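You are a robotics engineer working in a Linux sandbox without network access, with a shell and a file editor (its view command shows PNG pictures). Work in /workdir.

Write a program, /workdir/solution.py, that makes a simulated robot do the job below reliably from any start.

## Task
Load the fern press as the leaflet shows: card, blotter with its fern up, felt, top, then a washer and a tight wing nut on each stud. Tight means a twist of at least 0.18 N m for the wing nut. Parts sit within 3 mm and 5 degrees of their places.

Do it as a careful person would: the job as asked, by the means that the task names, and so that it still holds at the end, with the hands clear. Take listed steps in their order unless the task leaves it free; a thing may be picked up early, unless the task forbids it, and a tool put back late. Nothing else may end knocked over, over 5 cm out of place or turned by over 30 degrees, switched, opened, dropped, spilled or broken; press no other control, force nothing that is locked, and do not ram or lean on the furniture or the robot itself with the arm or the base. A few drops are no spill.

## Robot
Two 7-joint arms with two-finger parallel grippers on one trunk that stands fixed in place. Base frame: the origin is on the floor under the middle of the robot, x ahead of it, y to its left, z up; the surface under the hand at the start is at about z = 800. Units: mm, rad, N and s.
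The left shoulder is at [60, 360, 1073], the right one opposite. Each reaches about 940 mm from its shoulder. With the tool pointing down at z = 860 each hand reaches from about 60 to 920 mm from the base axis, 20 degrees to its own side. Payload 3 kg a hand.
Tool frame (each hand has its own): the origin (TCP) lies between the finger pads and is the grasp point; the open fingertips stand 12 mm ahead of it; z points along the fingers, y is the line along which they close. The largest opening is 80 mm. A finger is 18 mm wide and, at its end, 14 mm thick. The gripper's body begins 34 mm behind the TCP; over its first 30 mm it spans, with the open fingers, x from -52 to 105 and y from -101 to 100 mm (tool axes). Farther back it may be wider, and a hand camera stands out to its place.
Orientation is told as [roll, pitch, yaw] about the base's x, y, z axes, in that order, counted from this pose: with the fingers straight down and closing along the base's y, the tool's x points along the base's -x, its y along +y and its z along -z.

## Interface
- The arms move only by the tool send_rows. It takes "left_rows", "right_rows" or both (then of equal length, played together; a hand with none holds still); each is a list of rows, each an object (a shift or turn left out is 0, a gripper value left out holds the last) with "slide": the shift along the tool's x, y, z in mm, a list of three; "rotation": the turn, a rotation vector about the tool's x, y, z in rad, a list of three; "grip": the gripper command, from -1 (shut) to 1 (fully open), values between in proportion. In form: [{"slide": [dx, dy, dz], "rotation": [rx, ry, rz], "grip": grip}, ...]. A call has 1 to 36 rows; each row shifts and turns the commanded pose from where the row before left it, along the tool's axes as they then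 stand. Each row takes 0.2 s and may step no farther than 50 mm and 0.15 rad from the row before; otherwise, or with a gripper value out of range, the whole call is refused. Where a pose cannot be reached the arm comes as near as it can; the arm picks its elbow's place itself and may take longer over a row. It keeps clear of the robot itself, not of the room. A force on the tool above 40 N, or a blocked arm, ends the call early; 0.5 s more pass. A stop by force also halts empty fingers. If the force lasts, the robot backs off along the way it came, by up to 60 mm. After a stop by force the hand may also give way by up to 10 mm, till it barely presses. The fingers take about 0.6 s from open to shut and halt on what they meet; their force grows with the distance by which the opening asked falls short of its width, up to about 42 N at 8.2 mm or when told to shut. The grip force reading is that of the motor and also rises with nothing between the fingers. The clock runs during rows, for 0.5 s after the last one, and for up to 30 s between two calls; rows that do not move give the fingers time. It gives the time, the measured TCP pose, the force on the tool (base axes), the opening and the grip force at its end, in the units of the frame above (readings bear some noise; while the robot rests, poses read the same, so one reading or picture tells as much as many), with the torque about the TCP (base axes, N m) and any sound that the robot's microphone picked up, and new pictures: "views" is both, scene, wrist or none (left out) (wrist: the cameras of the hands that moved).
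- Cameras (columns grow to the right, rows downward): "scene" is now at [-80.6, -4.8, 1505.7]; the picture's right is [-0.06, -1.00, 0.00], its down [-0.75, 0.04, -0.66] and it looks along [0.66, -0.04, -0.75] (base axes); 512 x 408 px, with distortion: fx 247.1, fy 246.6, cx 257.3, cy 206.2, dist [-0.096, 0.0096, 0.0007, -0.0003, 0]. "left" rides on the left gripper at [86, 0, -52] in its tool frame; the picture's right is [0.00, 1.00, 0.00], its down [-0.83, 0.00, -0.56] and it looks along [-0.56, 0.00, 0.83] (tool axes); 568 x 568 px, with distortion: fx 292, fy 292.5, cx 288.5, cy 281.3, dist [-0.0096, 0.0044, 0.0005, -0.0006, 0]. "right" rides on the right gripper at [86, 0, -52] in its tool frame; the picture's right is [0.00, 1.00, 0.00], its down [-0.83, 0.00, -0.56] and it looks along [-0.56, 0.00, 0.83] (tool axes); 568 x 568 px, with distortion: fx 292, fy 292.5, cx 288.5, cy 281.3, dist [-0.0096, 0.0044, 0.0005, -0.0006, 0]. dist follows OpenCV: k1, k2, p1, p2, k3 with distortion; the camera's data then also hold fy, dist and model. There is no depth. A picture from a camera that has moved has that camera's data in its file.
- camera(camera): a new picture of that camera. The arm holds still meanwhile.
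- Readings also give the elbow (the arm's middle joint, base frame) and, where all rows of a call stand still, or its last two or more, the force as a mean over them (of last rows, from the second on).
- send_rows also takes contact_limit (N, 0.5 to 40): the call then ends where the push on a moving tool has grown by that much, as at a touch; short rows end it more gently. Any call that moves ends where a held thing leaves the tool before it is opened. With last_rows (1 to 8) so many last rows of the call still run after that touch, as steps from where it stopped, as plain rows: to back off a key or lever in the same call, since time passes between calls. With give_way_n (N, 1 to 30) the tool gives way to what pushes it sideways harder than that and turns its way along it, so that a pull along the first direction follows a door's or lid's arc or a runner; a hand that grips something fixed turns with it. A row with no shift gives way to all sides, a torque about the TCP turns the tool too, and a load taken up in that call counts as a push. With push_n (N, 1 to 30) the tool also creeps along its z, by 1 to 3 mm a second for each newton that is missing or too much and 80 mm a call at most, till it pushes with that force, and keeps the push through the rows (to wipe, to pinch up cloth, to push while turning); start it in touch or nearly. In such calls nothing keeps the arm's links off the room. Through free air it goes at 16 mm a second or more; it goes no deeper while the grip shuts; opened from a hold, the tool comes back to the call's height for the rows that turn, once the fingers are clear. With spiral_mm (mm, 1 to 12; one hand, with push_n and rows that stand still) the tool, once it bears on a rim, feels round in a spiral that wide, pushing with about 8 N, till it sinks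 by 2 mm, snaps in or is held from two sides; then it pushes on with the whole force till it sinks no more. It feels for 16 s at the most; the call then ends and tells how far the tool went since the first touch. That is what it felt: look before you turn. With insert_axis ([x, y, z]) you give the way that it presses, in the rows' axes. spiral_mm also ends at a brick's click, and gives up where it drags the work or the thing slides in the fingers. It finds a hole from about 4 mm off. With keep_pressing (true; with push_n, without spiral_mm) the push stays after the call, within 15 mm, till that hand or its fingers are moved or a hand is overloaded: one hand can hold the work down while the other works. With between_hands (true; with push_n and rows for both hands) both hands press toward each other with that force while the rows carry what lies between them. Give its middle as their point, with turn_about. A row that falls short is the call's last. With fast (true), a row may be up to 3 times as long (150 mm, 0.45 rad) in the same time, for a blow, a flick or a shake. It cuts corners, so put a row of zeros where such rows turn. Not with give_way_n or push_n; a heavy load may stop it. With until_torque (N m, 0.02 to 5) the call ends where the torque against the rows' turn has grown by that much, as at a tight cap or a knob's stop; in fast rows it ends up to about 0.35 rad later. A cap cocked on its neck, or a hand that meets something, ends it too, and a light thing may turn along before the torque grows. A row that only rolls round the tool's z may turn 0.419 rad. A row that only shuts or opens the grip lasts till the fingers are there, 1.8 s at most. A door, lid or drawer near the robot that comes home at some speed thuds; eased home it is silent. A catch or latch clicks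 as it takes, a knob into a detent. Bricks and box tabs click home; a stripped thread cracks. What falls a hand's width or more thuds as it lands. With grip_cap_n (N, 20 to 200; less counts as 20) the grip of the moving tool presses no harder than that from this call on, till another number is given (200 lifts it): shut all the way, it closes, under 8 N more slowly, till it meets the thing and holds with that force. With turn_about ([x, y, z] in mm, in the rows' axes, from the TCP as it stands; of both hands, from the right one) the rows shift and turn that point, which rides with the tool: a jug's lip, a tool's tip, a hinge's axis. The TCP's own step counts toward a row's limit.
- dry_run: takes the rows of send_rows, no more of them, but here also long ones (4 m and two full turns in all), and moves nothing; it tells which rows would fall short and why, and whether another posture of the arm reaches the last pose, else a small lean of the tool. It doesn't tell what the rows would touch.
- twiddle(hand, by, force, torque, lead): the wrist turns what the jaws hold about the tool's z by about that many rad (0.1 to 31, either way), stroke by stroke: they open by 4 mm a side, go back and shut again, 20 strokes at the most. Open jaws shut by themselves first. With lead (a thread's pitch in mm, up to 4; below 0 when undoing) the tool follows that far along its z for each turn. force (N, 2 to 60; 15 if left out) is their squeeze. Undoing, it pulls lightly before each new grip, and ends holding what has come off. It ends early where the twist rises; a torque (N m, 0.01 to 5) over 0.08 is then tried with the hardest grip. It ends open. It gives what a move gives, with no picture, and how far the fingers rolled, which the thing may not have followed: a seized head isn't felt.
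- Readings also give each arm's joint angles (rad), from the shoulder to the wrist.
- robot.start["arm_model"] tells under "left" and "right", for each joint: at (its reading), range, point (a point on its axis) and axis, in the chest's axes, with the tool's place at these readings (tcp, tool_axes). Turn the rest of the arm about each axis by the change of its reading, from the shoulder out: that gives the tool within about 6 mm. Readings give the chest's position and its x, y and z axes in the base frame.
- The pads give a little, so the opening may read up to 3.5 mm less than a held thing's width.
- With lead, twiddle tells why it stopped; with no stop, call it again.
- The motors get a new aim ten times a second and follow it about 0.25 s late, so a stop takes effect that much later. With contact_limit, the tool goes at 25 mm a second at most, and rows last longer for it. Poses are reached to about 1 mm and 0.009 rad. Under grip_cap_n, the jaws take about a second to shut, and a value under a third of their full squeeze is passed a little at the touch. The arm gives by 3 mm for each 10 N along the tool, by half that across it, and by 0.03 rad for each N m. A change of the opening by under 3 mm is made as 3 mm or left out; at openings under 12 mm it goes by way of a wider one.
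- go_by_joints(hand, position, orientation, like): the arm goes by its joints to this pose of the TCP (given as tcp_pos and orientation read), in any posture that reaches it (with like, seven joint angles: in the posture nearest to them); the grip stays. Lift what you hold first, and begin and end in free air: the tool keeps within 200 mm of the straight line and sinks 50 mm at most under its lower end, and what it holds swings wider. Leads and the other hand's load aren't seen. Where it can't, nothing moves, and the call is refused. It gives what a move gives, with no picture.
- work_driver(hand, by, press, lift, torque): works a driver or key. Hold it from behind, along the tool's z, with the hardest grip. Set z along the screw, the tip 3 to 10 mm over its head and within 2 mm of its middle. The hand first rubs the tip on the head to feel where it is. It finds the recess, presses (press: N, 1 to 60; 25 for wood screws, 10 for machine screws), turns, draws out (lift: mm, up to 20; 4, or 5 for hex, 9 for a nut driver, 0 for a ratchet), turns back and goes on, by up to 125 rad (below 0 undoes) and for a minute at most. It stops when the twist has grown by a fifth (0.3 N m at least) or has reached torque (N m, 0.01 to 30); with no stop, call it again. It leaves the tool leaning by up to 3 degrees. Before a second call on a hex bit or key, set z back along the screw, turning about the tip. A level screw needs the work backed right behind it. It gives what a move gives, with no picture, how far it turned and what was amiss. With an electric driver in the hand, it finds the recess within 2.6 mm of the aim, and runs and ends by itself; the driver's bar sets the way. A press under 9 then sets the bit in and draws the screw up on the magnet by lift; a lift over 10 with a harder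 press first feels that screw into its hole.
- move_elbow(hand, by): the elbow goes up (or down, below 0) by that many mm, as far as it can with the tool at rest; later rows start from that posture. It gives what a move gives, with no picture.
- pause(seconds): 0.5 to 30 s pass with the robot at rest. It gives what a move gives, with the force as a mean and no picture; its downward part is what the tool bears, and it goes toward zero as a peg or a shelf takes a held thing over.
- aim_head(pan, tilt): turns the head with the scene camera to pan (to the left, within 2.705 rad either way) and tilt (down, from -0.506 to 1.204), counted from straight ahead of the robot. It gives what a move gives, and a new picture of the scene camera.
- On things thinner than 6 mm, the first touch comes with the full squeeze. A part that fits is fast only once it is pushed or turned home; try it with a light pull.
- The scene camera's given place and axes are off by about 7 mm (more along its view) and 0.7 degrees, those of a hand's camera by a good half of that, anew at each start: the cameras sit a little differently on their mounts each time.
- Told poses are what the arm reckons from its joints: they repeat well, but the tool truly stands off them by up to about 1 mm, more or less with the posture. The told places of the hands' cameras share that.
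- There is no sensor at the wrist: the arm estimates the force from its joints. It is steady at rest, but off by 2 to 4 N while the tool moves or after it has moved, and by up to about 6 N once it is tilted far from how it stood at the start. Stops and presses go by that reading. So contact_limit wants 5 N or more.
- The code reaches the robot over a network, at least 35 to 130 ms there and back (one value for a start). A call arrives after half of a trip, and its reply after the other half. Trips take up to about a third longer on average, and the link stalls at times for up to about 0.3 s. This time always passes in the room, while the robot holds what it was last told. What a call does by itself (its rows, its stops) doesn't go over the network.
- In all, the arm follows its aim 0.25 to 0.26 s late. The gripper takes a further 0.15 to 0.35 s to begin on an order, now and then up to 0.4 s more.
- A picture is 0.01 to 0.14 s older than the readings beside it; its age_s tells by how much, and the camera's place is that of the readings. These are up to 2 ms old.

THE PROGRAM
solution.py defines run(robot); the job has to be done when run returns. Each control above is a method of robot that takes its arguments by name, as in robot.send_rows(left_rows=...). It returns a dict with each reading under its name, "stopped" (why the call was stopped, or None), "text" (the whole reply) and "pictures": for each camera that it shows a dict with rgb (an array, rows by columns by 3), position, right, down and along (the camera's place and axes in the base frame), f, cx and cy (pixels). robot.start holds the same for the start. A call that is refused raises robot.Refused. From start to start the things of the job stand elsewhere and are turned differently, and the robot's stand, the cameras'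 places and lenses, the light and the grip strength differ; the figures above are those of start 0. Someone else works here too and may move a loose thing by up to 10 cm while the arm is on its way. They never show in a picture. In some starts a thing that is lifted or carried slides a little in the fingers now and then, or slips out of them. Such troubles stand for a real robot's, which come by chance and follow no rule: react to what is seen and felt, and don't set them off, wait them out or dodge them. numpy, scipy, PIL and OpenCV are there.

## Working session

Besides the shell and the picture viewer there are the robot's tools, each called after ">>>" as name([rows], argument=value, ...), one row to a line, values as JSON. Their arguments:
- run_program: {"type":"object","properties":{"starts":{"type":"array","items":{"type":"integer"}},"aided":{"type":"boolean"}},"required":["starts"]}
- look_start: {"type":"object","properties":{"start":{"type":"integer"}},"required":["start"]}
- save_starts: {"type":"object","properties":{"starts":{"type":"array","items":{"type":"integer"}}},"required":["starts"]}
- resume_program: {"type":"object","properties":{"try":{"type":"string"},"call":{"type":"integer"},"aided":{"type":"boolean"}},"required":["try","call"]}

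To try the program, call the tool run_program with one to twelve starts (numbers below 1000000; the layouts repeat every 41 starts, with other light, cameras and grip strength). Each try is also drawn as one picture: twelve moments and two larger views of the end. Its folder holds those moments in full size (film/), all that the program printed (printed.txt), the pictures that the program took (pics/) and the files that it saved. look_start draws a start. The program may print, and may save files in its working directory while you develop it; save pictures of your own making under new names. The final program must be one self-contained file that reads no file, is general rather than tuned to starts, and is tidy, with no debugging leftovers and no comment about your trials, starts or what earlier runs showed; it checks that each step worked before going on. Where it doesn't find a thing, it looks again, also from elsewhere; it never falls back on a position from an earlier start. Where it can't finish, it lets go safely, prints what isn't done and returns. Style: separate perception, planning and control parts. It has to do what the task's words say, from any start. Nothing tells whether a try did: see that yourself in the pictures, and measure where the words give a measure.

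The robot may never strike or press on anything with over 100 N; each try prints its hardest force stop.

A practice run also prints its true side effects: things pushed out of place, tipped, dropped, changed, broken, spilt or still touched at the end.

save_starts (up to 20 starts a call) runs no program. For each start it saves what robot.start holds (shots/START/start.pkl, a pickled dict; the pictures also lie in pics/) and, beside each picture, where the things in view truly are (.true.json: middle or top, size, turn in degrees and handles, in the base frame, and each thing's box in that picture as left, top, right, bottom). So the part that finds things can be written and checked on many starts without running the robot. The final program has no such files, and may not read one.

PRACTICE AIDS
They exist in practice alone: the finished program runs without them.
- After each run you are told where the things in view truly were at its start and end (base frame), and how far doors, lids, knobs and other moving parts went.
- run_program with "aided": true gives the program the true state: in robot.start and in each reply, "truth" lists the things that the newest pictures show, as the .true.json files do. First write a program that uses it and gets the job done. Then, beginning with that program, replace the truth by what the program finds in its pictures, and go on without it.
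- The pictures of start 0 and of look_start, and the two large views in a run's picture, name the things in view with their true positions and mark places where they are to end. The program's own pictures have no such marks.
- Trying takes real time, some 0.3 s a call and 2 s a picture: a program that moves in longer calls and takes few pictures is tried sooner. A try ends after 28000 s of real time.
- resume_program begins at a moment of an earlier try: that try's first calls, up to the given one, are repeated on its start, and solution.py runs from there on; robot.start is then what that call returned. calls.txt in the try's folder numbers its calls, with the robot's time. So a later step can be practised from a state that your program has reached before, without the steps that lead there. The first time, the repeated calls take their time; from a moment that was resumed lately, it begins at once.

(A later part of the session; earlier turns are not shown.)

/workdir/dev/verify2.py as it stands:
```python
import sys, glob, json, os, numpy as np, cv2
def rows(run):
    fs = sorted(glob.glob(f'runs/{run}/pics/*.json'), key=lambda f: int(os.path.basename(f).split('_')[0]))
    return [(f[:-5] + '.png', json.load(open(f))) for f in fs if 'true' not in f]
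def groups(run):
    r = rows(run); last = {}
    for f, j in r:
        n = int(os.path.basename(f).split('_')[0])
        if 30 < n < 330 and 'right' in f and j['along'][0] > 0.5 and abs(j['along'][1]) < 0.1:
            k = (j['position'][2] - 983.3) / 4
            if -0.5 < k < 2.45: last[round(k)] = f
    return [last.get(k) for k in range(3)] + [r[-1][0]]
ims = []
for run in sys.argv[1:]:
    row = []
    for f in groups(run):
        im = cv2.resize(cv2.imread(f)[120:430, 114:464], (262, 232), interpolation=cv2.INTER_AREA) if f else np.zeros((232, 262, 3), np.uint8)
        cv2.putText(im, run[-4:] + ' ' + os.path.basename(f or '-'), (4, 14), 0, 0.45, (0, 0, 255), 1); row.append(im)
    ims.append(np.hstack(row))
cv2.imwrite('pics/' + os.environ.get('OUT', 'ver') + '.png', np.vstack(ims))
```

>>> run_program(starts=[1312,1313,1314,1315,1316,1317,1318,1319,1320,1321,1322,1340])

```text
start 1312: the program ran to its end; ended at 1630 s after 968 calls; force stops 1, the hardest at 40 N; side effects: none; picture: runs/042_start1312/film.png
truly, at the start (base frame, mm): brown backing card middle [645.0, -215.0, 879.0], turned -90.0 degrees; fern blotter middle [535.0, -215.0, 879.0], turned -90.0 degrees; blue felt pad middle [590.0, -215.0, 879.0], turned -90.0 degrees; press top middle [580.0, 215.0, 839.0], turned -90.0 degrees; washer middle [430.0, 25.0, 818.0], turned -90.0 degrees; washer middle [430.0, -25.0, 818.0], turned -90.0 degrees; washer middle [430.0, -75.0, 818.0], turned -90.0 degrees; wing nut middle [371.0, 114.0, 807.0], turned 5.0 degrees; wing nut middle [430.0, 170.0, 818.0], turned -100.0 degrees; wing nut middle [498.0, -213.0, 816.0], turned -114.0 degrees; fern press leaflet middle [840.0, 204.0, 933.0], turned -89.0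 degrees; press base middle [575.0, 0.0, 838.0], turned -90.0 degrees; fern press board middle [530.0, 0.0, 814.0], turned -90.0 degrees
truly, at the end (base frame, mm): press top middle [575.0, 0.0, 855.0], turned -89.0 degrees; washer middle [634.0, 62.0, 852.0], turned -9.0 degrees; washer middle [514.0, 59.0, 852.0], turned -84.0 degrees; washer middle [516.0, -60.0, 852.0], turned 92.0 degrees; washer middle [635.0, -59.0, 852.0], turned 23.0 degrees; wing nut middle [514.0, 60.0, 863.0], turned 80.0 degrees; wing nut middle [634.0, 61.0, 863.0], turned 167.0 degrees; wing nut middle [516.0, -60.0, 862.0], turned 36.0 degrees; wing nut middle [636.0, -59.0, 863.0], turned 66.0 degrees; tube tray middle [410.0, -800.0, 815.0], turned 90.0 degrees; unstapled canvas middle [470.0, 800.0, 810.0], turned 90.0 degrees; staple gun lever middle [675.0, 827.0, 937.0], turned to -0.0 degrees (shut 0.0, open 22.0); rinsing jar middle [670.0, -620.0, 850.0], turned 90.0 degrees
truly, parts that move: staple gun lever turns from 0 (shut) to 22 (open) degrees: -0 at the start, -0 to -0 on the way, -0 at the end; top plan chest drawer slides from 0 (shut) to 613 (open) mm: 0 at the start, 0 to 0 on the way, 0 at the end
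Setback while trying to tighten all nuts: the fingers missed the nut's boss
The press is loaded and its nuts are tight.

start 1313: the program ran to its end; ended at 1637 s after 929 calls; force stops 0; side effects: none; picture: runs/042_start1313/film.png
truly, at the start (base frame, mm): brown backing card middle [695.0, -215.0, 879.0], turned -90.0 degrees; fern blotter middle [585.0, -215.0, 879.0], turned -90.0 degrees; blue felt pad middle [640.0, -215.0, 879.0], turned -90.0 degrees; press top middle [630.0, 215.0, 839.0], turned -90.0 degrees; washer middle [480.0, 75.0, 818.0], turned -90.0 degrees; washer middle [480.0, 25.0, 818.0], turned -90.0 degrees; washer middle [480.0, -25.0, 818.0], turned -90.0 degrees; washer middle [480.0, -75.0, 818.0], turned -90.0 degrees; wing nut middle [480.0, 260.0, 818.0], turned -120.0 degrees; wing nut middle [437.0, -158.0, 816.0], turned -24.0 degrees; wing nut middle [540.0, -155.0, 816.0], turned -47.0 degrees; press base middle [625.0, 0.0, 838.0], turned -90.0 degrees; fern press board middle [580.0, 0.0, 814.0], turned -90.0 degrees; fern press leaflet middle [904.0, 202.0, 933.0], turned -89.0 degrees
truly, at the end (base frame, mm): press top middle [625.0, -1.0, 855.0], turned -90.0 degrees; washer middle [685.0, 59.0, 852.0], turned -23.0 degrees; washer middle [565.0, 58.0, 852.0], turned -90.0 degrees; washer middle [566.0, -61.0, 852.0], turned 91.0 degrees; washer middle [686.0, -60.0, 852.0], turned 26.0 degrees; wing nut middle [565.0, 58.0, 863.0], turned 76.0 degrees; wing nut middle [685.0, 59.0, 862.0], turned 137.0 degrees; wing nut middle [566.0, -62.0, 863.0], turned -179.0 degrees; wing nut middle [686.0, -61.0, 863.0], turned 27.0 degrees; tube tray middle [460.0, -800.0, 815.0], turned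 90.0 degrees; unstapled canvas middle [520.0, 800.0, 810.0], turned 90.0 degrees
truly, parts that move: top plan chest drawer slides from 0 (shut) to 613 (open) mm: 0 at the start, 0 to 0 on the way, 0 at the end
The press is loaded and its nuts are tight.

start 1314: the program ran to its end; ended at 1879 s after 1098 calls; force stops 0; side effects: none; picture: runs/042_start1314/film.png
truly, at the start (base frame, mm): brown backing card middle [545.0, -315.0, 879.0], turned -90.0 degrees; fern blotter middle [435.0, -315.0, 879.0], turned -90.0 degrees; blue felt pad middle [490.0, -315.0, 879.0], turned -90.0 degrees; press top middle [480.0, 115.0, 839.0], turned -90.0 degrees; washer middle [330.0, -25.0, 818.0], turned -90.0 degrees; washer middle [330.0, -75.0, 818.0], turned -90.0 degrees; washer middle [330.0, -125.0, 818.0], turned -90.0 degrees; washer middle [330.0, -175.0, 818.0], turned -90.0 degrees; wing nut middle [330.0, 160.0, 818.0], turned -120.0 degrees; wing nut middle [271.0, -105.0, 807.0], turned 30.0 degrees; wing nut middle [274.0, -246.0, 808.0], turned 156.0 degrees; wing nut middle [392.0, -287.0, 816.0], turned 71.0 degrees; press base middle [475.0, -100.0, 838.0], turned -90.0 degrees; fern press leaflet middle [768.0, 103.0, 933.0], turned -89.0 degrees; fern press board middle [430.0, -100.0, 814.0], turned -90.0 degrees; rinsing jar middle [570.0, -720.0, 850.0], turned 90.0 degrees
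truly, at the end (base frame, mm): brown backing card middle [476.0, -101.0, 828.0], turned 90.0 degrees; fern blotter middle [477.0, -100.0, 832.0], turned -90.0 degrees; press top middle [475.0, -100.0, 855.0], turned -90.0 degrees; washer middle [416.0, -160.0, 852.0], turned -20.0 degrees; washer middle [416.0, -40.0, 852.0], turned -91.0 degrees; washer middle [535.0, -161.0, 852.0], turned 88.0 degrees; washer middle [536.0, -41.0, 852.0], turned 20.0 degrees; wing nut middle [535.0, -161.0, 863.0], turned 58.0 degrees; wing nut middle [416.0, -41.0, 863.0], turned -171.0 degrees; wing nut middle [415.0, -161.0, 863.0], turned 146.0 degrees; wing nut middle [536.0, -41.0, 863.0], turned 157.0 degrees; staple gun lever middle [575.0, 728.0, 937.0], turned to -0.0 degrees (shut 0.0, open 22.0); unstapled canvas middle [370.0, 700.0, 810.0], turned 90.0 degrees; rinsing jar middle [570.0, -720.0, 850.0], turned 90.0 degrees; staple gun middle [590.0, 730.0, 852.0], turned -170.0 degrees; tube tray middle [310.0, -900.0, 815.0], turned 90.0 degrees
truly, parts that move: staple gun lever turns from 0 (shut) to 22 (open) degrees: -0 at the start, -0 to -0 on the way, -0 at the end; top plan chest drawer slides from 0 (shut) to 613 (open) mm: 0 at the start, 0 to 0 on the way, 0 at the end
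Setback while trying to put all nuts on: stopped in row 14 (right hand): the held thing left the tool; the commanded pose is now the measured one
Setback while trying to put all nuts on: the fingers missed
Setback while trying to put all nuts on: the nut is not where it was looked for
The press is loaded and its nuts are tight.

start 1315: the program ran to its end; ended at 1675 s after 992 calls; force stops 0; side effects: none; picture: runs/042_start1315/film.png
truly, at the start (base frame, mm): brown backing card middle [545.0, -215.0, 879.0], turned -90.0 degrees; fern blotter middle [435.0, -215.0, 879.0], turned -90.0 degrees; blue felt pad middle [490.0, -215.0, 879.0], turned -90.0 degrees; press top middle [480.0, 215.0, 839.0], turned -90.0 degrees; washer middle [330.0, 75.0, 818.0], turned -90.0 degrees; washer middle [330.0, 25.0, 818.0], turned -90.0 degrees; wing nut middle [330.0, 260.0, 818.0], turned -120.0 degrees; wing nut middle [273.0, 137.0, 810.0], turned -19.0 degrees; wing nut middle [294.0, -163.0, 816.0], turned -56.0 degrees; wing nut middle [369.0, -216.0, 816.0], turned 166.0 degrees; fern press leaflet middle [711.0, 202.0, 933.0], turned -89.0 degrees; press base middle [475.0, 0.0, 838.0], turned -90.0 degrees; paint dish middle [850.0, -200.0, 811.0], turned 90.0 degrees; fern press board middle [430.0, 0.0, 814.0], turned -90.0 degrees; paint dish middle [860.0, -295.0, 811.0], turned 90.0 degrees; dish of linseed oil middle [840.0, -80.0, 811.0], turned 90.0 degrees
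truly, at the end (base frame, mm): brown backing card middle [475.0, 0.0, 828.0], turned 89.0 degrees; fern blotter middle [474.0, 0.0, 832.0], turned -91.0 degrees; press top middle [474.0, 0.0, 855.0], turned -91.0 degrees; washer middle [534.0, 59.0, 852.0], turned -24.0 degrees; washer middle [414.0, 61.0, 852.0], turned -90.0 degrees; washer middle [413.0, -59.0, 852.0], turned 87.0 degrees; washer middle [532.0, -61.0, 852.0], turned 21.0 degrees; wing nut middle [413.0, -60.0, 862.0], turned 106.0 degrees; wing nut middle [533.0, -61.0, 862.0], turned -9.0 degrees; wing nut middle [534.0, 59.0, 863.0], turned -49.0 degrees; wing nut middle [414.0, 60.0, 863.0], turned -149.0 degrees; tube tray middle [310.0, -800.0, 815.0], turned 90.0 degrees; unstapled canvas middle [370.0, 800.0, 810.0], turned 90.0 degrees; staple gun lever middle [575.0, 828.0, 937.0], turned to -0.0 degrees (shut 0.0, open 22.0); rinsing jar middle [570.0, -620.0, 850.0], turned 90.0 degrees; staple gun middle [590.0, 830.0, 852.0], turned -170.0 degrees
truly, parts that move: staple gun lever turns from 0 (shut) to 22 (open) degrees: -0 at the start, -0 to -0 on the way, -0 at the end; top plan chest drawer slides from 0 (shut) to 613 (open) mm: 0 at the start, 0 to 0 on the way, 0 at the end
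Setback while trying to put all nuts on: stopped in row 8 (left hand): the held thing left the tool; the commanded pose is now the measured one
Setback while trying to put all nuts on: stopped in row 6 (right hand): the held thing left the tool; the commanded pose is now the measured one
The press is loaded and its nuts are tight.

start 1316: the program ran to its end; ended at 1711 s after 997 calls; force stops 0; side effects: none; picture: runs/042_start1316/film.png
truly, at the start (base frame, mm): brown backing card middle [745.0, -215.0, 879.0], turned -90.0 degrees; fern blotter middle [635.0, -215.0, 879.0], turned -90.0 degrees; blue felt pad middle [690.0, -215.0, 879.0], turned -90.0 degrees; press top middle [680.0, 215.0, 839.0], turned -90.0 degrees; washer middle [530.0, 75.0, 818.0], turned -90.0 degrees; washer middle [530.0, 25.0, 818.0], turned -90.0 degrees; washer middle [530.0, -25.0, 818.0], turned -90.0 degrees; washer middle [530.0, -75.0, 818.0], turned -90.0 degrees; wing nut middle [543.0, 116.0, 816.0], turned -101.0 degrees; wing nut middle [486.0, -89.0, 816.0], turned 22.0 degrees; wing nut middle [507.0, -137.0, 816.0], turned 57.0 degrees; wing nut middle [564.0, -224.0, 816.0], turned 106.0 degrees; press base middle [675.0, 0.0, 838.0], turned -90.0 degrees; fern press board middle [630.0, 0.0, 814.0], turned -90.0 degrees; fern press leaflet middle [925.0, 201.0, 933.0], turned -90.0 degrees
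truly, at the end (base frame, mm): brown backing card middle [676.0, -1.0, 828.0], turned 90.0 degrees; fern blotter middle [676.0, 0.0, 832.0], turned -90.0 degrees; blue felt pad middle [675.0, 0.0, 836.0], turned 90.0 degrees; press top middle [675.0, 0.0, 855.0], turned -90.0 degrees; washer middle [736.0, 59.0, 852.0], turned -24.0 degrees; washer middle [615.0, 59.0, 852.0], turned -86.0 degrees; washer middle [616.0, -61.0, 852.0], turned 87.0 degrees; washer middle [735.0, -60.0, 852.0], turned 27.0 degrees; wing nut middle [736.0, 59.0, 862.0], turned 81.0 degrees; wing nut middle [736.0, -61.0, 862.0], turned -31.0 degrees; wing nut middle [616.0, 59.0, 862.0], turned -10.0 degrees; wing nut middle [616.0, -61.0, 862.0], turned 91.0 degrees; tube tray middle [510.0, -800.0, 815.0], turned 90.0 degrees; unstapled canvas middle [570.0, 800.0, 810.0], turned 90.0 degrees
truly, parts that move: top plan chest drawer slides from 0 (shut) to 613 (open) mm: 0 at the start, 0 to 0 on the way, 0 at the end
The press is loaded and its nuts are tight.

start 1317: the program ran to its end; ended at 1661 s after 932 calls; force stops 0; side effects: none; picture: runs/042_start1317/film.png
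truly, at the start (base frame, mm): brown backing card middle [595.0, -215.0, 879.0], turned -90.0 degrees; fern blotter middle [485.0, -215.0, 879.0], turned -90.0 degrees; blue felt pad middle [540.0, -215.0, 879.0], turned -90.0 degrees; press top middle [530.0, 215.0, 839.0], turned -90.0 degrees; washer middle [380.0, 75.0, 818.0], turned -90.0 degrees; washer middle [380.0, 25.0, 818.0], turned -90.0 degrees; washer middle [380.0, -25.0, 818.0], turned -90.0 degrees; washer middle [380.0, -75.0, 818.0], turned -90.0 degrees; wing nut middle [420.0, 125.0, 816.0], turned 173.0 degrees; wing nut middle [350.0, 118.0, 816.0], turned -68.0 degrees; wing nut middle [377.0, -142.0, 816.0], turned -95.0 degrees; wing nut middle [440.0, -161.0, 816.0], turned 39.0 degrees; press base middle [525.0, 0.0, 838.0], turned -90.0 degrees; fern press board middle [480.0, 0.0, 814.0], turned -90.0 degrees; fern press leaflet middle [803.0, 193.0, 933.0], turned -88.0 degrees
truly, at the end (base frame, mm): brown backing card middle [527.0, 1.0, 828.0], turned 90.0 degrees; fern blotter middle [527.0, 1.0, 832.0], turned -90.0 degrees; press top middle [526.0, 1.0, 855.0], turned -90.0 degrees; washer middle [587.0, 60.0, 852.0], turned -21.0 degrees; washer middle [466.0, 61.0, 852.0], turned -92.0 degrees; washer middle [467.0, -59.0, 852.0], turned 99.0 degrees; washer middle [585.0, -59.0, 852.0], turned 18.0 degrees; wing nut middle [587.0, 60.0, 863.0], turned 137.0 degrees; wing nut middle [467.0, 61.0, 863.0], turned -172.0 degrees; wing nut middle [466.0, -59.0, 863.0], turned -16.0 degrees; wing nut middle [586.0, -60.0, 863.0], turned 75.0 degrees; tube tray middle [360.0, -800.0, 815.0], turned 90.0 degrees; unstapled canvas middle [420.0, 800.0, 810.0], turned 90.0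 degrees; staple gun lever middle [625.0, 828.0, 937.0], turned to -0.0 degrees (shut 0.0, open 22.0); rinsing jar middle [620.0, -620.0, 850.0], turned 90.0 degrees
truly, parts that move: staple gun lever turns from 0 (shut) to 22 (open) degrees: -0 at the start, -0 to -0 on the way, -0 at the end; top plan chest drawer slides from 0 (shut) to 613 (open) mm: 0 at the start, 0 to 0 on the way, 0 at the end
The press is loaded and its nuts are tight.

start 1318: the program ran to its end; ended at 1659 s after 926 calls; force stops 0; side effects: none; picture: runs/042_start1318/film.png
truly, at the start (base frame, mm): brown backing card middle [595.0, -215.0, 879.0], turned -90.0 degrees; fern blotter middle [485.0, -215.0, 879.0], turned -90.0 degrees; blue felt pad middle [540.0, -215.0, 879.0], turned -90.0 degrees; press top middle [530.0, 215.0, 839.0], turned -90.0 degrees; washer middle [380.0, 75.0, 818.0], turned -90.0 degrees; washer middle [380.0, 25.0, 818.0], turned -90.0 degrees; washer middle [380.0, -25.0, 818.0], turned -90.0 degrees; washer middle [380.0, -75.0, 818.0], turned -90.0 degrees; wing nut middle [380.0, 260.0, 818.0], turned -120.0 degrees; wing nut middle [428.0, 119.0, 816.0], turned 76.0 degrees; wing nut middle [447.0, -220.0, 816.0], turned -68.0 degrees; wing nut middle [355.0, -219.0, 816.0], turned -43.0 degrees; press base middle [525.0, 0.0, 838.0], turned -90.0 degrees; fern press board middle [480.0, 0.0, 814.0], turned -90.0 degrees; fern press leaflet middle [788.0, 193.0, 933.0], turned -90.0 degrees; dish of linseed oil middle [890.0, -80.0, 811.0], turned 90.0 degrees
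truly, at the end (base frame, mm): brown backing card middle [527.0, 0.0, 828.0], turned 90.0 degrees; press top middle [525.0, 0.0, 855.0], turned -90.0 degrees; washer middle [586.0, 60.0, 852.0], turned -17.0 degrees; washer middle [465.0, 60.0, 852.0], turned -88.0 degrees; washer middle [466.0, -60.0, 852.0], turned 90.0 degrees; washer middle [586.0, -60.0, 852.0], turned 23.0 degrees; wing nut middle [466.0, -61.0, 863.0], turned 169.0 degrees; wing nut middle [586.0, 59.0, 863.0], turned 169.0 degrees; wing nut middle [586.0, -61.0, 863.0], turned 45.0 degrees; wing nut middle [466.0, 59.0, 863.0], turned 76.0 degrees; tube tray middle [360.0, -800.0, 815.0], turned 90.0 degrees; unstapled canvas middle [420.0, 800.0, 810.0], turned 90.0 degrees; staple gun lever middle [625.0, 827.0, 937.0], turned to -0.0 degrees (shut 0.0, open 22.0); rinsing jar middle [620.0, -620.0, 850.0], turned 90.0 degrees
truly, parts that move: staple gun lever turns from 0 (shut) to 22 (open) degrees: -0 at the start, -0 to -0 on the way, -0 at the end; top plan chest drawer slides from 0 (shut) to 613 (open) mm: 0 at the start, 0 to 0 on the way, 0 at the end
The press is loaded and its nuts are tight.

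start 1319: the program ran to its end; ended at 1719 s after 1001 calls; force stops 0; side effects: none; picture: runs/042_start1319/film.png
truly, at the start (base frame, mm): brown backing card middle [645.0, -265.0, 879.0], turned -90.0 degrees; fern blotter middle [535.0, -265.0, 879.0], turned -90.0 degrees; blue felt pad middle [590.0, -265.0, 879.0], turned -90.0 degrees; press top middle [580.0, 165.0, 839.0], turned -90.0 degrees; washer middle [430.0, 25.0, 818.0], turned -90.0 degrees; washer middle [430.0, -25.0, 818.0], turned -90.0 degrees; washer middle [430.0, -75.0, 818.0], turned -90.0 degrees; washer middle [430.0, -125.0, 818.0], turned -90.0 degrees; wing nut middle [430.0, 210.0, 818.0], turned -120.0 degrees; wing nut middle [468.0, 80.0, 816.0], turned -82.0 degrees; wing nut middle [456.0, -188.0, 816.0], turned -46.0 degrees; press base middle [575.0, -50.0, 838.0], turned -90.0 degrees; fern press board middle [530.0, -50.0, 814.0], turned -90.0 degrees; fern press leaflet middle [862.0, 147.0, 933.0], turned -91.0 degrees
truly, at the end (base frame, mm): press top middle [576.0, -50.0, 855.0], turned -90.0 degrees; washer middle [636.0, 10.0, 852.0], turned -24.0 degrees; washer middle [516.0, 10.0, 852.0], turned -92.0 degrees; washer middle [516.0, -110.0, 852.0], turned 89.0 degrees; washer middle [636.0, -110.0, 852.0], turned 12.0 degrees; wing nut middle [636.0, 10.0, 862.0], turned 139.0 degrees; wing nut middle [636.0, -110.0, 862.0], turned -6.0 degrees; wing nut middle [516.0, -110.0, 862.0], turned -84.0 degrees; wing nut middle [516.0, 10.0, 862.0], turned 24.0 degrees; unstapled canvas middle [470.0, 750.0, 810.0], turned 90.0 degrees; tube tray middle [410.0, -850.0, 815.0], turned 90.0 degrees; staple gun lever middle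 [675.0, 777.0, 937.0], turned to -0.0 degrees (shut 0.0, open 22.0); rinsing jar middle [670.0, -670.0, 850.0], turned 90.0 degrees
truly, parts that move: staple gun lever turns from 0 (shut) to 22 (open) degrees: -0 at the start, -0 to -0 on the way, -0 at the end; top plan chest drawer slides from 0 (shut) to 613 (open) mm: 0 at the start, 0 to 0 on the way, 0 at the end
Setback while trying to put all nuts on: stopped in row 3 (right hand): the held thing left the tool; the commanded pose is now the measured one
The press is loaded and its nuts are tight.

start 1320: the program ran to its end; ended at 1705 s after 1004 calls; force stops 0; side effects: none; picture: runs/042_start1320/film.png
truly, at the start (base frame, mm): brown backing card middle [545.0, -265.0, 879.0], turned -90.0 degrees; fern blotter middle [435.0, -265.0, 879.0], turned -90.0 degrees; blue felt pad middle [490.0, -265.0, 879.0], turned -90.0 degrees; press top middle [480.0, 165.0, 839.0], turned -90.0 degrees; wing nut middle [372.0, 84.0, 816.0], turned 95.0 degrees; wing nut middle [313.0, 67.0, 816.0], turned -163.0 degrees; wing nut middle [303.0, -192.0, 816.0], turned 98.0 degrees; fern press leaflet middle [704.0, 148.0, 933.0], turned -93.0 degrees; press base middle [475.0, -50.0, 838.0], turned -90.0 degrees; fern press board middle [430.0, -50.0, 814.0], turned -90.0 degrees; paint dish middle [850.0, -250.0, 811.0], turned 90.0 degrees; dish of linseed oil middle [840.0, -130.0, 811.0], turned 90.0 degrees; hair dryer switch middle [818.0, 513.0, 851.0], turned to -12.0 degrees (shut -12.0, open 12.0)
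truly, at the end (base frame, mm): brown backing card middle [476.0, -49.0, 828.0], turned 90.0 degrees; fern blotter middle [476.0, -50.0, 832.0], turned -90.0 degrees; blue felt pad middle [475.0, -50.0, 836.0], turned 90.0 degrees; press top middle [475.0, -49.0, 855.0], turned -90.0 degrees; washer middle [535.0, 11.0, 852.0], turned -25.0 degrees; washer middle [414.0, 10.0, 852.0], turned -88.0 degrees; washer middle [415.0, -109.0, 852.0], turned 92.0 degrees; washer middle [535.0, -109.0, 852.0], turned 20.0 degrees; wing nut middle [535.0, 11.0, 863.0], turned 145.0 degrees; wing nut middle [415.0, 10.0, 863.0], turned 47.0 degrees; wing nut middle [416.0, -110.0, 862.0], turned 143.0 degrees; wing nut middle [536.0, -109.0, 863.0], turned 28.0 degrees; staple gun lever middle [575.0, 778.0, 937.0], turned to -0.0 degrees (shut 0.0, open 22.0); unstapled canvas middle [370.0, 750.0, 810.0], turned 90.0 degrees; rinsing jar middle [570.0, -670.0, 850.0], turned 90.0 degrees; tube tray middle [310.0, -850.0, 815.0], turned 90.0 degrees
truly, parts that move: hair dryer switch turns from -12 (shut) to 12 (open) degrees: -12 at the start, -12 to -12 on the way, -12 at the end; staple gun lever turns from 0 (shut) to 22 (open) degrees: -0 at the start, -0 to -0 on the way, -0 at the end; top plan chest drawer slides from 0 (shut) to 613 (open) mm: 0 at the start, 0 to 0 on the way, 0 at the end
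The press is loaded and its nuts are tight.

start 1321: the program ran to its end; ended at 1779 s after 985 calls; force stops 0; side effects: none; picture: runs/042_start1321/film.png
truly, at the start (base frame, mm): brown backing card middle [695.0, -315.0, 879.0], turned -90.0 degrees; fern blotter middle [585.0, -315.0, 879.0], turned -90.0 degrees; blue felt pad middle [640.0, -315.0, 879.0], turned -90.0 degrees; press top middle [630.0, 115.0, 839.0], turned -90.0 degrees; washer middle [480.0, -25.0, 818.0], turned -90.0 degrees; washer middle [480.0, -75.0, 818.0], turned -90.0 degrees; washer middle [480.0, -125.0, 818.0], turned -90.0 degrees; washer middle [480.0, -175.0, 818.0], turned -90.0 degrees; wing nut middle [442.0, 29.0, 816.0], turned 60.0 degrees; wing nut middle [569.0, 5.0, 816.0], turned -32.0 degrees; wing nut middle [436.0, -322.0, 816.0], turned 99.0 degrees; fern press leaflet middle [899.0, 100.0, 933.0], turned -94.0 degrees; press base middle [625.0, -100.0, 838.0], turned -90.0 degrees; fern press board middle [580.0, -100.0, 814.0], turned -90.0 degrees
truly, at the end (base frame, mm): brown backing card middle [625.0, -99.0, 828.0], turned 89.0 degrees; fern blotter middle [625.0, -100.0, 832.0], turned -91.0 degrees; press top middle [625.0, -100.0, 855.0], turned -91.0 degrees; washer middle [686.0, -41.0, 852.0], turned -17.0 degrees; washer middle [566.0, -39.0, 852.0], turned -94.0 degrees; washer middle [564.0, -160.0, 852.0], turned 88.0 degrees; washer middle [684.0, -161.0, 852.0], turned 18.0 degrees; wing nut middle [566.0, -39.0, 862.0], turned 22.0 degrees; wing nut middle [686.0, -42.0, 862.0], turned 62.0 degrees; wing nut middle [684.0, -162.0, 862.0], turned 76.0 degrees; wing nut middle [564.0, -159.0, 862.0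], turned 81.0 degrees; unstapled canvas middle [520.0, 700.0, 810.0], turned 90.0 degrees; tube tray middle [460.0, -900.0, 815.0], turned 90.0 degrees; staple gun lever middle [725.0, 727.0, 937.0], turned to -0.0 degrees (shut 0.0, open 22.0)
truly, parts that move: staple gun lever turns from 0 (shut) to 22 (open) degrees: -0 at the start, -0 to -0 on the way, -0 at the end; top plan chest drawer slides from 0 (shut) to 613 (open) mm: 0 at the start, 0 to 0 on the way, 0 at the end
Setback while trying to put all nuts on: stopped in row 5 (right hand): the held thing left the tool; the commanded pose is now the measured one
The press is loaded and its nuts are tight.

start 1322: the program ran to its end; ended at 1819 s after 1027 calls; force stops 0; side effects: none; picture: runs/042_start1322/film.png
truly, at the start (base frame, mm): brown backing card middle [695.0, -315.0, 879.0], turned -90.0 degrees; fern blotter middle [585.0, -315.0, 879.0], turned -90.0 degrees; blue felt pad middle [640.0, -315.0, 879.0], turned -90.0 degrees; press top middle [630.0, 115.0, 839.0], turned -90.0 degrees; washer middle [480.0, -25.0, 818.0], turned -90.0 degrees; washer middle [480.0, -75.0, 818.0], turned -90.0 degrees; washer middle [480.0, -125.0, 818.0], turned -90.0 degrees; washer middle [480.0, -175.0, 818.0], turned -90.0 degrees; wing nut middle [485.0, 9.0, 816.0], turned -8.0 degrees; wing nut middle [438.0, -31.0, 816.0], turned -41.0 degrees; wing nut middle [503.0, -319.0, 816.0], turned 173.0 degrees; fern press board middle [580.0, -100.0, 814.0], turned -90.0 degrees; press base middle [625.0, -100.0, 838.0], turned -90.0 degrees
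truly, at the end (base frame, mm): brown backing card middle [624.0, -99.0, 828.0], turned 90.0 degrees; fern blotter middle [625.0, -100.0, 832.0], turned -90.0 degrees; blue felt pad middle [624.0, -100.0, 836.0], turned 90.0 degrees; press top middle [625.0, -100.0, 855.0], turned -90.0 degrees; washer middle [685.0, -41.0, 852.0], turned -20.0 degrees; washer middle [565.0, -40.0, 852.0], turned -90.0 degrees; washer middle [565.0, -160.0, 852.0], turned 90.0 degrees; washer middle [684.0, -161.0, 852.0], turned 18.0 degrees; wing nut middle [685.0, -41.0, 863.0], turned 118.0 degrees; wing nut middle [565.0, -41.0, 863.0], turned 29.0 degrees; wing nut middle [685.0, -161.0, 863.0], turned 57.0 degrees; wing nut middle [565.0, -161.0, 863.0], turned -178.0 degrees; unstapled canvas middle [520.0, 700.0, 810.0], turned 90.0 degrees; tube tray middle [460.0, -900.0, 815.0], turned 90.0 degrees; staple gun lever middle [725.0, 728.0, 937.0], turned to -0.0 degrees (shut 0.0, open 22.0)
truly, parts that move: staple gun lever turns from 0 (shut) to 22 (open) degrees: -0 at the start, -0 to -0 on the way, -0 at the end; top plan chest drawer slides from 0 (shut) to 613 (open) mm: 0 at the start, 0 to 0 on the way, 0 at the end
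The press is loaded and its nuts are tight.

start 1340: the program ran to its end; ended at 1719 s after 956 calls; force stops 0; side effects: none; picture: runs/042_start1340/film.png
truly, at the start (base frame, mm): brown backing card middle [595.0, -315.0, 879.0], turned -90.0 degrees; fern blotter middle [485.0, -315.0, 879.0], turned -90.0 degrees; blue felt pad middle [540.0, -315.0, 879.0], turned -90.0 degrees; press top middle [530.0, 115.0, 839.0], turned -90.0 degrees; washer middle [380.0, -25.0, 818.0], turned -90.0 degrees; washer middle [380.0, -75.0, 818.0], turned -90.0 degrees; washer middle [380.0, -125.0, 818.0], turned -90.0 degrees; washer middle [380.0, -175.0, 818.0], turned -90.0 degrees; wing nut middle [354.0, 42.0, 816.0], turned 172.0 degrees; wing nut middle [343.0, 2.0, 816.0], turned -71.0 degrees; wing nut middle [341.0, -256.0, 816.0], turned 57.0 degrees; wing nut middle [391.0, -284.0, 816.0], turned -142.0 degrees; fern press leaflet middle [759.0, 96.0, 933.0], turned -89.0 degrees; press base middle [525.0, -100.0, 838.0], turned -90.0 degrees; fern press board middle [480.0, -100.0, 814.0], turned -90.0 degrees
truly, at the end (base frame, mm): brown backing card middle [524.0, -101.0, 828.0], turned 90.0 degrees; fern blotter middle [525.0, -102.0, 832.0], turned -90.0 degrees; press top middle [525.0, -102.0, 855.0], turned -90.0 degrees; washer middle [584.0, -42.0, 852.0], turned -19.0 degrees; washer middle [465.0, -42.0, 852.0], turned -92.0 degrees; washer middle [465.0, -162.0, 852.0], turned 90.0 degrees; washer middle [585.0, -161.0, 852.0], turned 15.0 degrees; wing nut middle [465.0, -43.0, 863.0], turned -93.0 degrees; wing nut middle [585.0, -42.0, 862.0], turned 126.0 degrees; wing nut middle [465.0, -163.0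, 863.0], turned 133.0 degrees; wing nut middle [585.0, -162.0, 862.0], turned -45.0 degrees; unstapled canvas middle [420.0, 700.0, 810.0], turned 90.0 degrees; staple gun lever middle [625.0, 727.0, 937.0], turned to -0.0 degrees (shut 0.0, open 22.0); tube tray middle [360.0, -900.0, 815.0], turned 90.0 degrees; rinsing jar middle [620.0, -720.0, 850.0], turned 90.0 degrees; staple gun middle [640.0, 730.0, 852.0], turned -170.0 degrees
truly, parts that move: staple gun lever turns from 0 (shut) to 22 (open) degrees: -0 at the start, -0 to -0 on the way, -0 at the end
The press is loaded and its nuts are tight.
```

```bash
cd /workdir; OUT=verA python3 dev/verify2.py 042_start13{12,13,14,15,16,17}; OUT=verB python3 dev/verify2.py 042_start13{18,19,20,21,22,40}; cmp solution.py runs/042_start1340/solution.py && cmp solution.py runs/041_start1300/solution.py && echo same file; echo slips: $(grep -l "left the tool" runs/04[12]_*/printed.txt | wc -l) missed: $(grep -l "missed" runs/04[12]_*/printed.txt | wc -l) any: $(grep -l Setback runs/04[12]_*/printed.txt | wc -l) notdone: $(grep -l "Not done" runs/04[12]_*/printed.txt | wc -l)
```

```text
same file
slips: 10 missed: 5 any: 11 notdone: 0
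```

View /workdir/pics/verA.png

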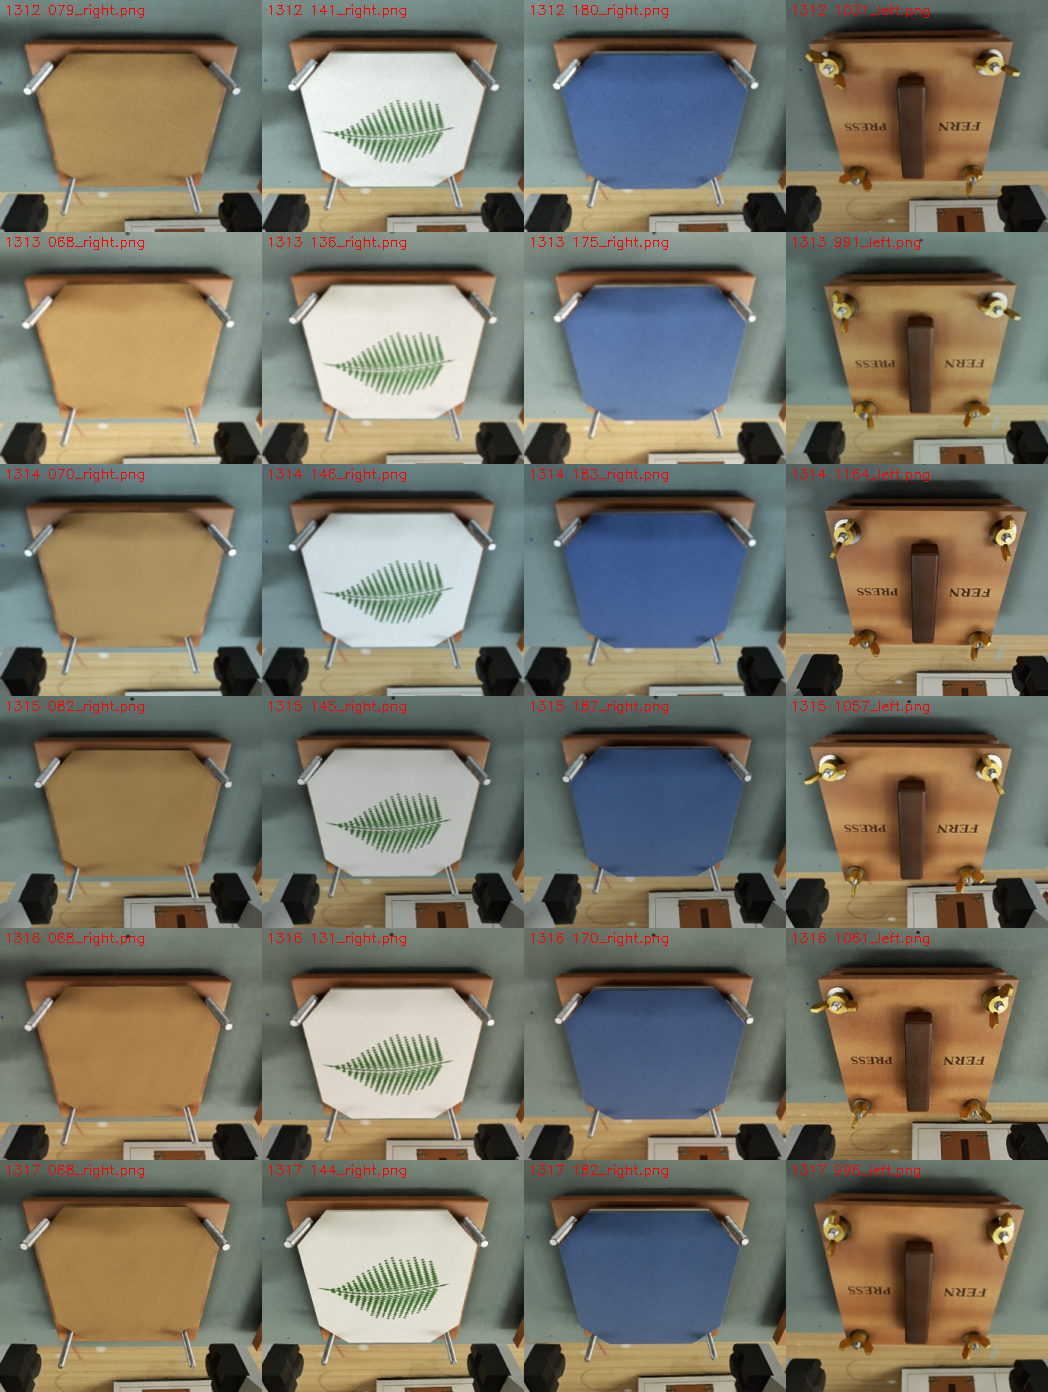

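View /workdir/pics/verB.png

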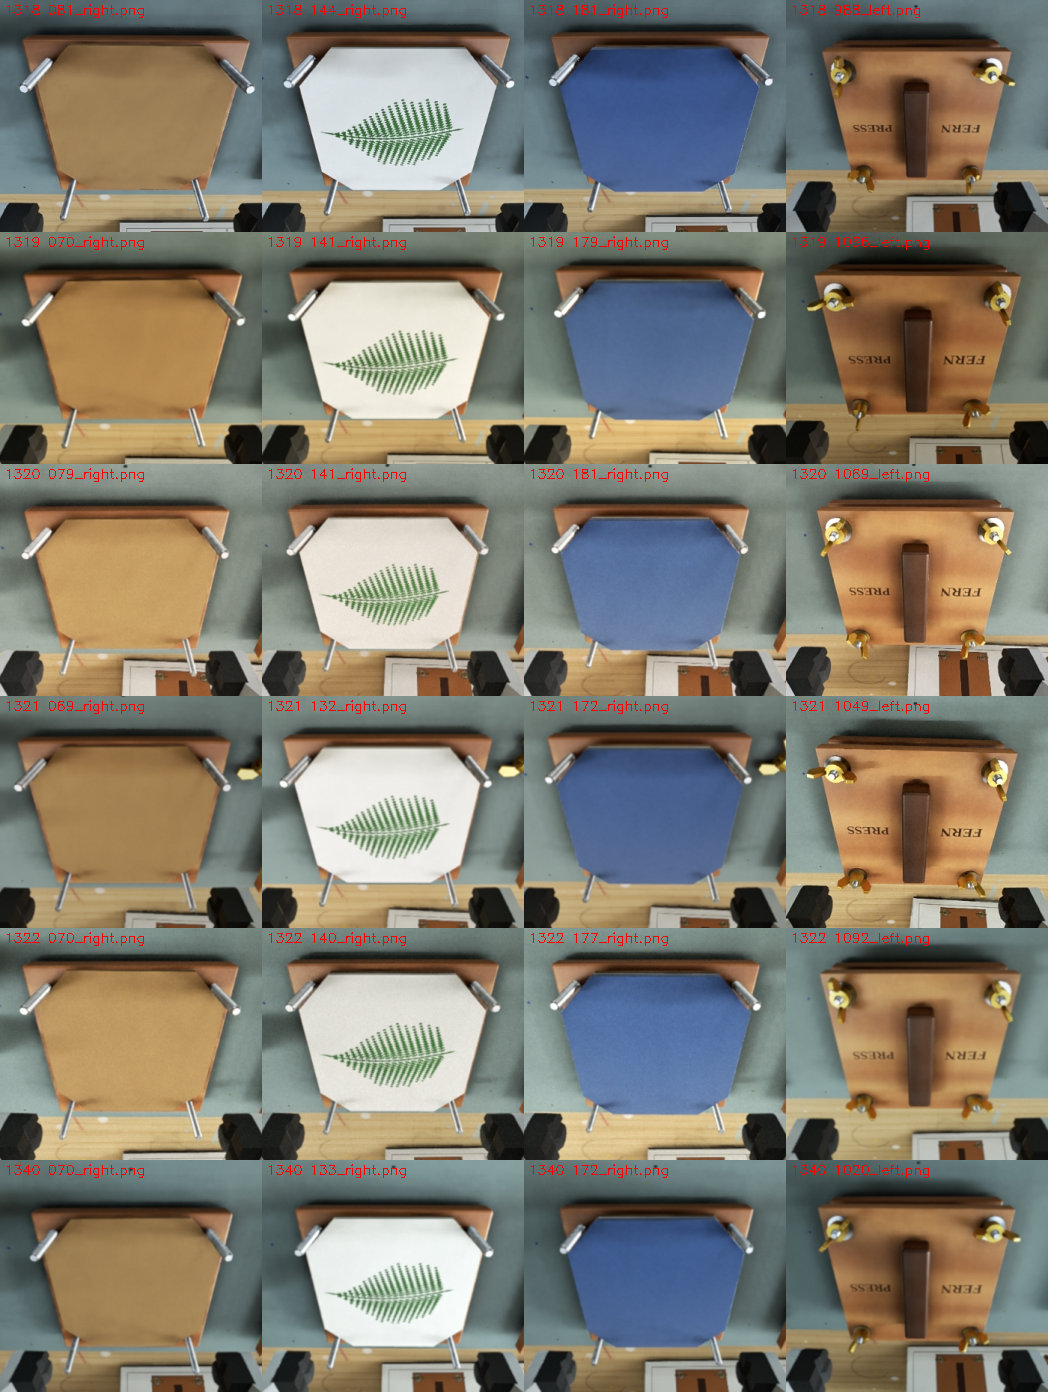

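View /workdir/runs/042_start1312/film.png

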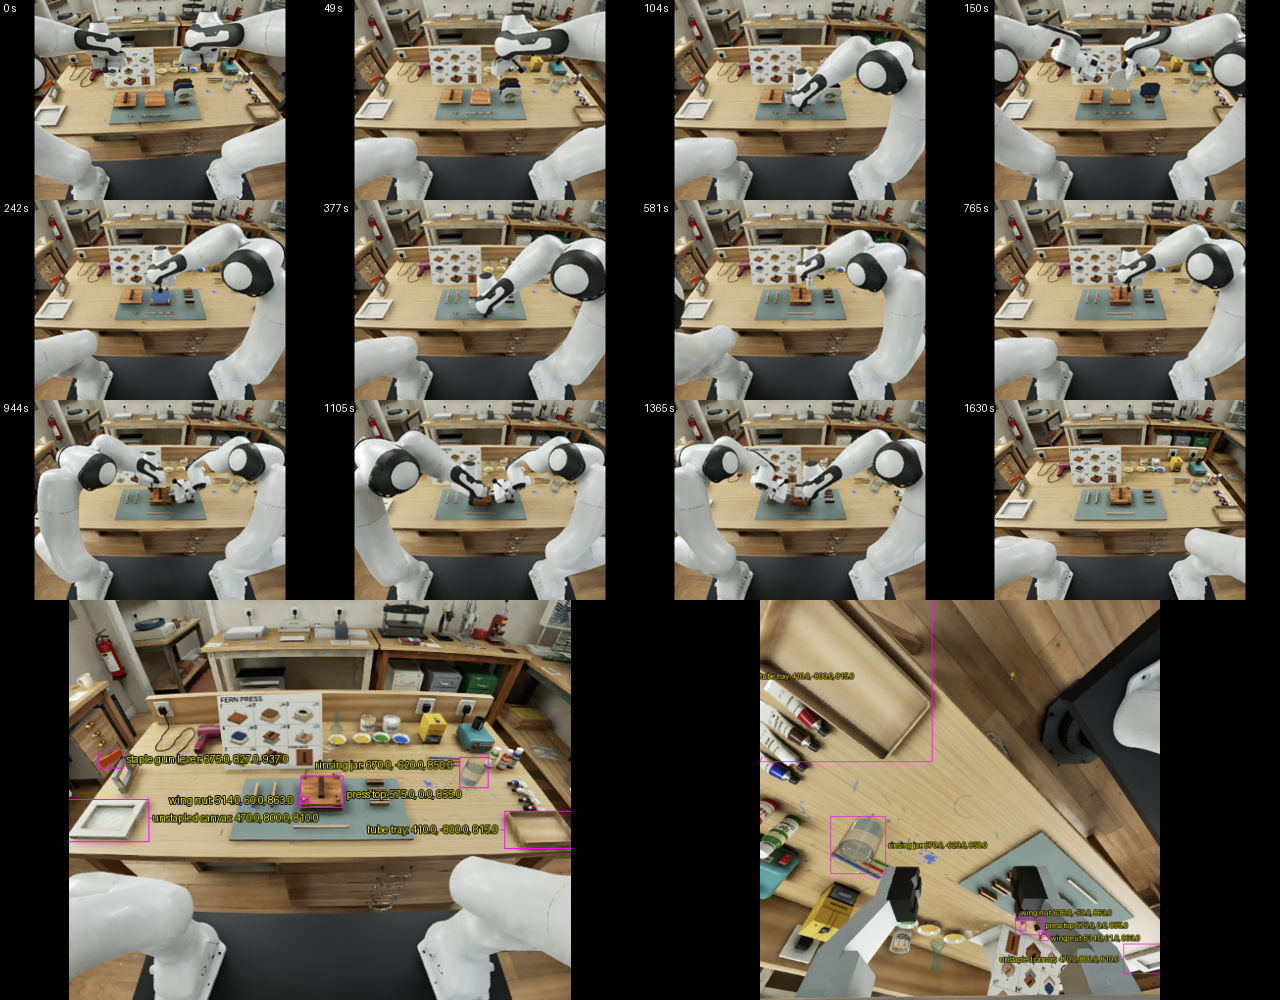

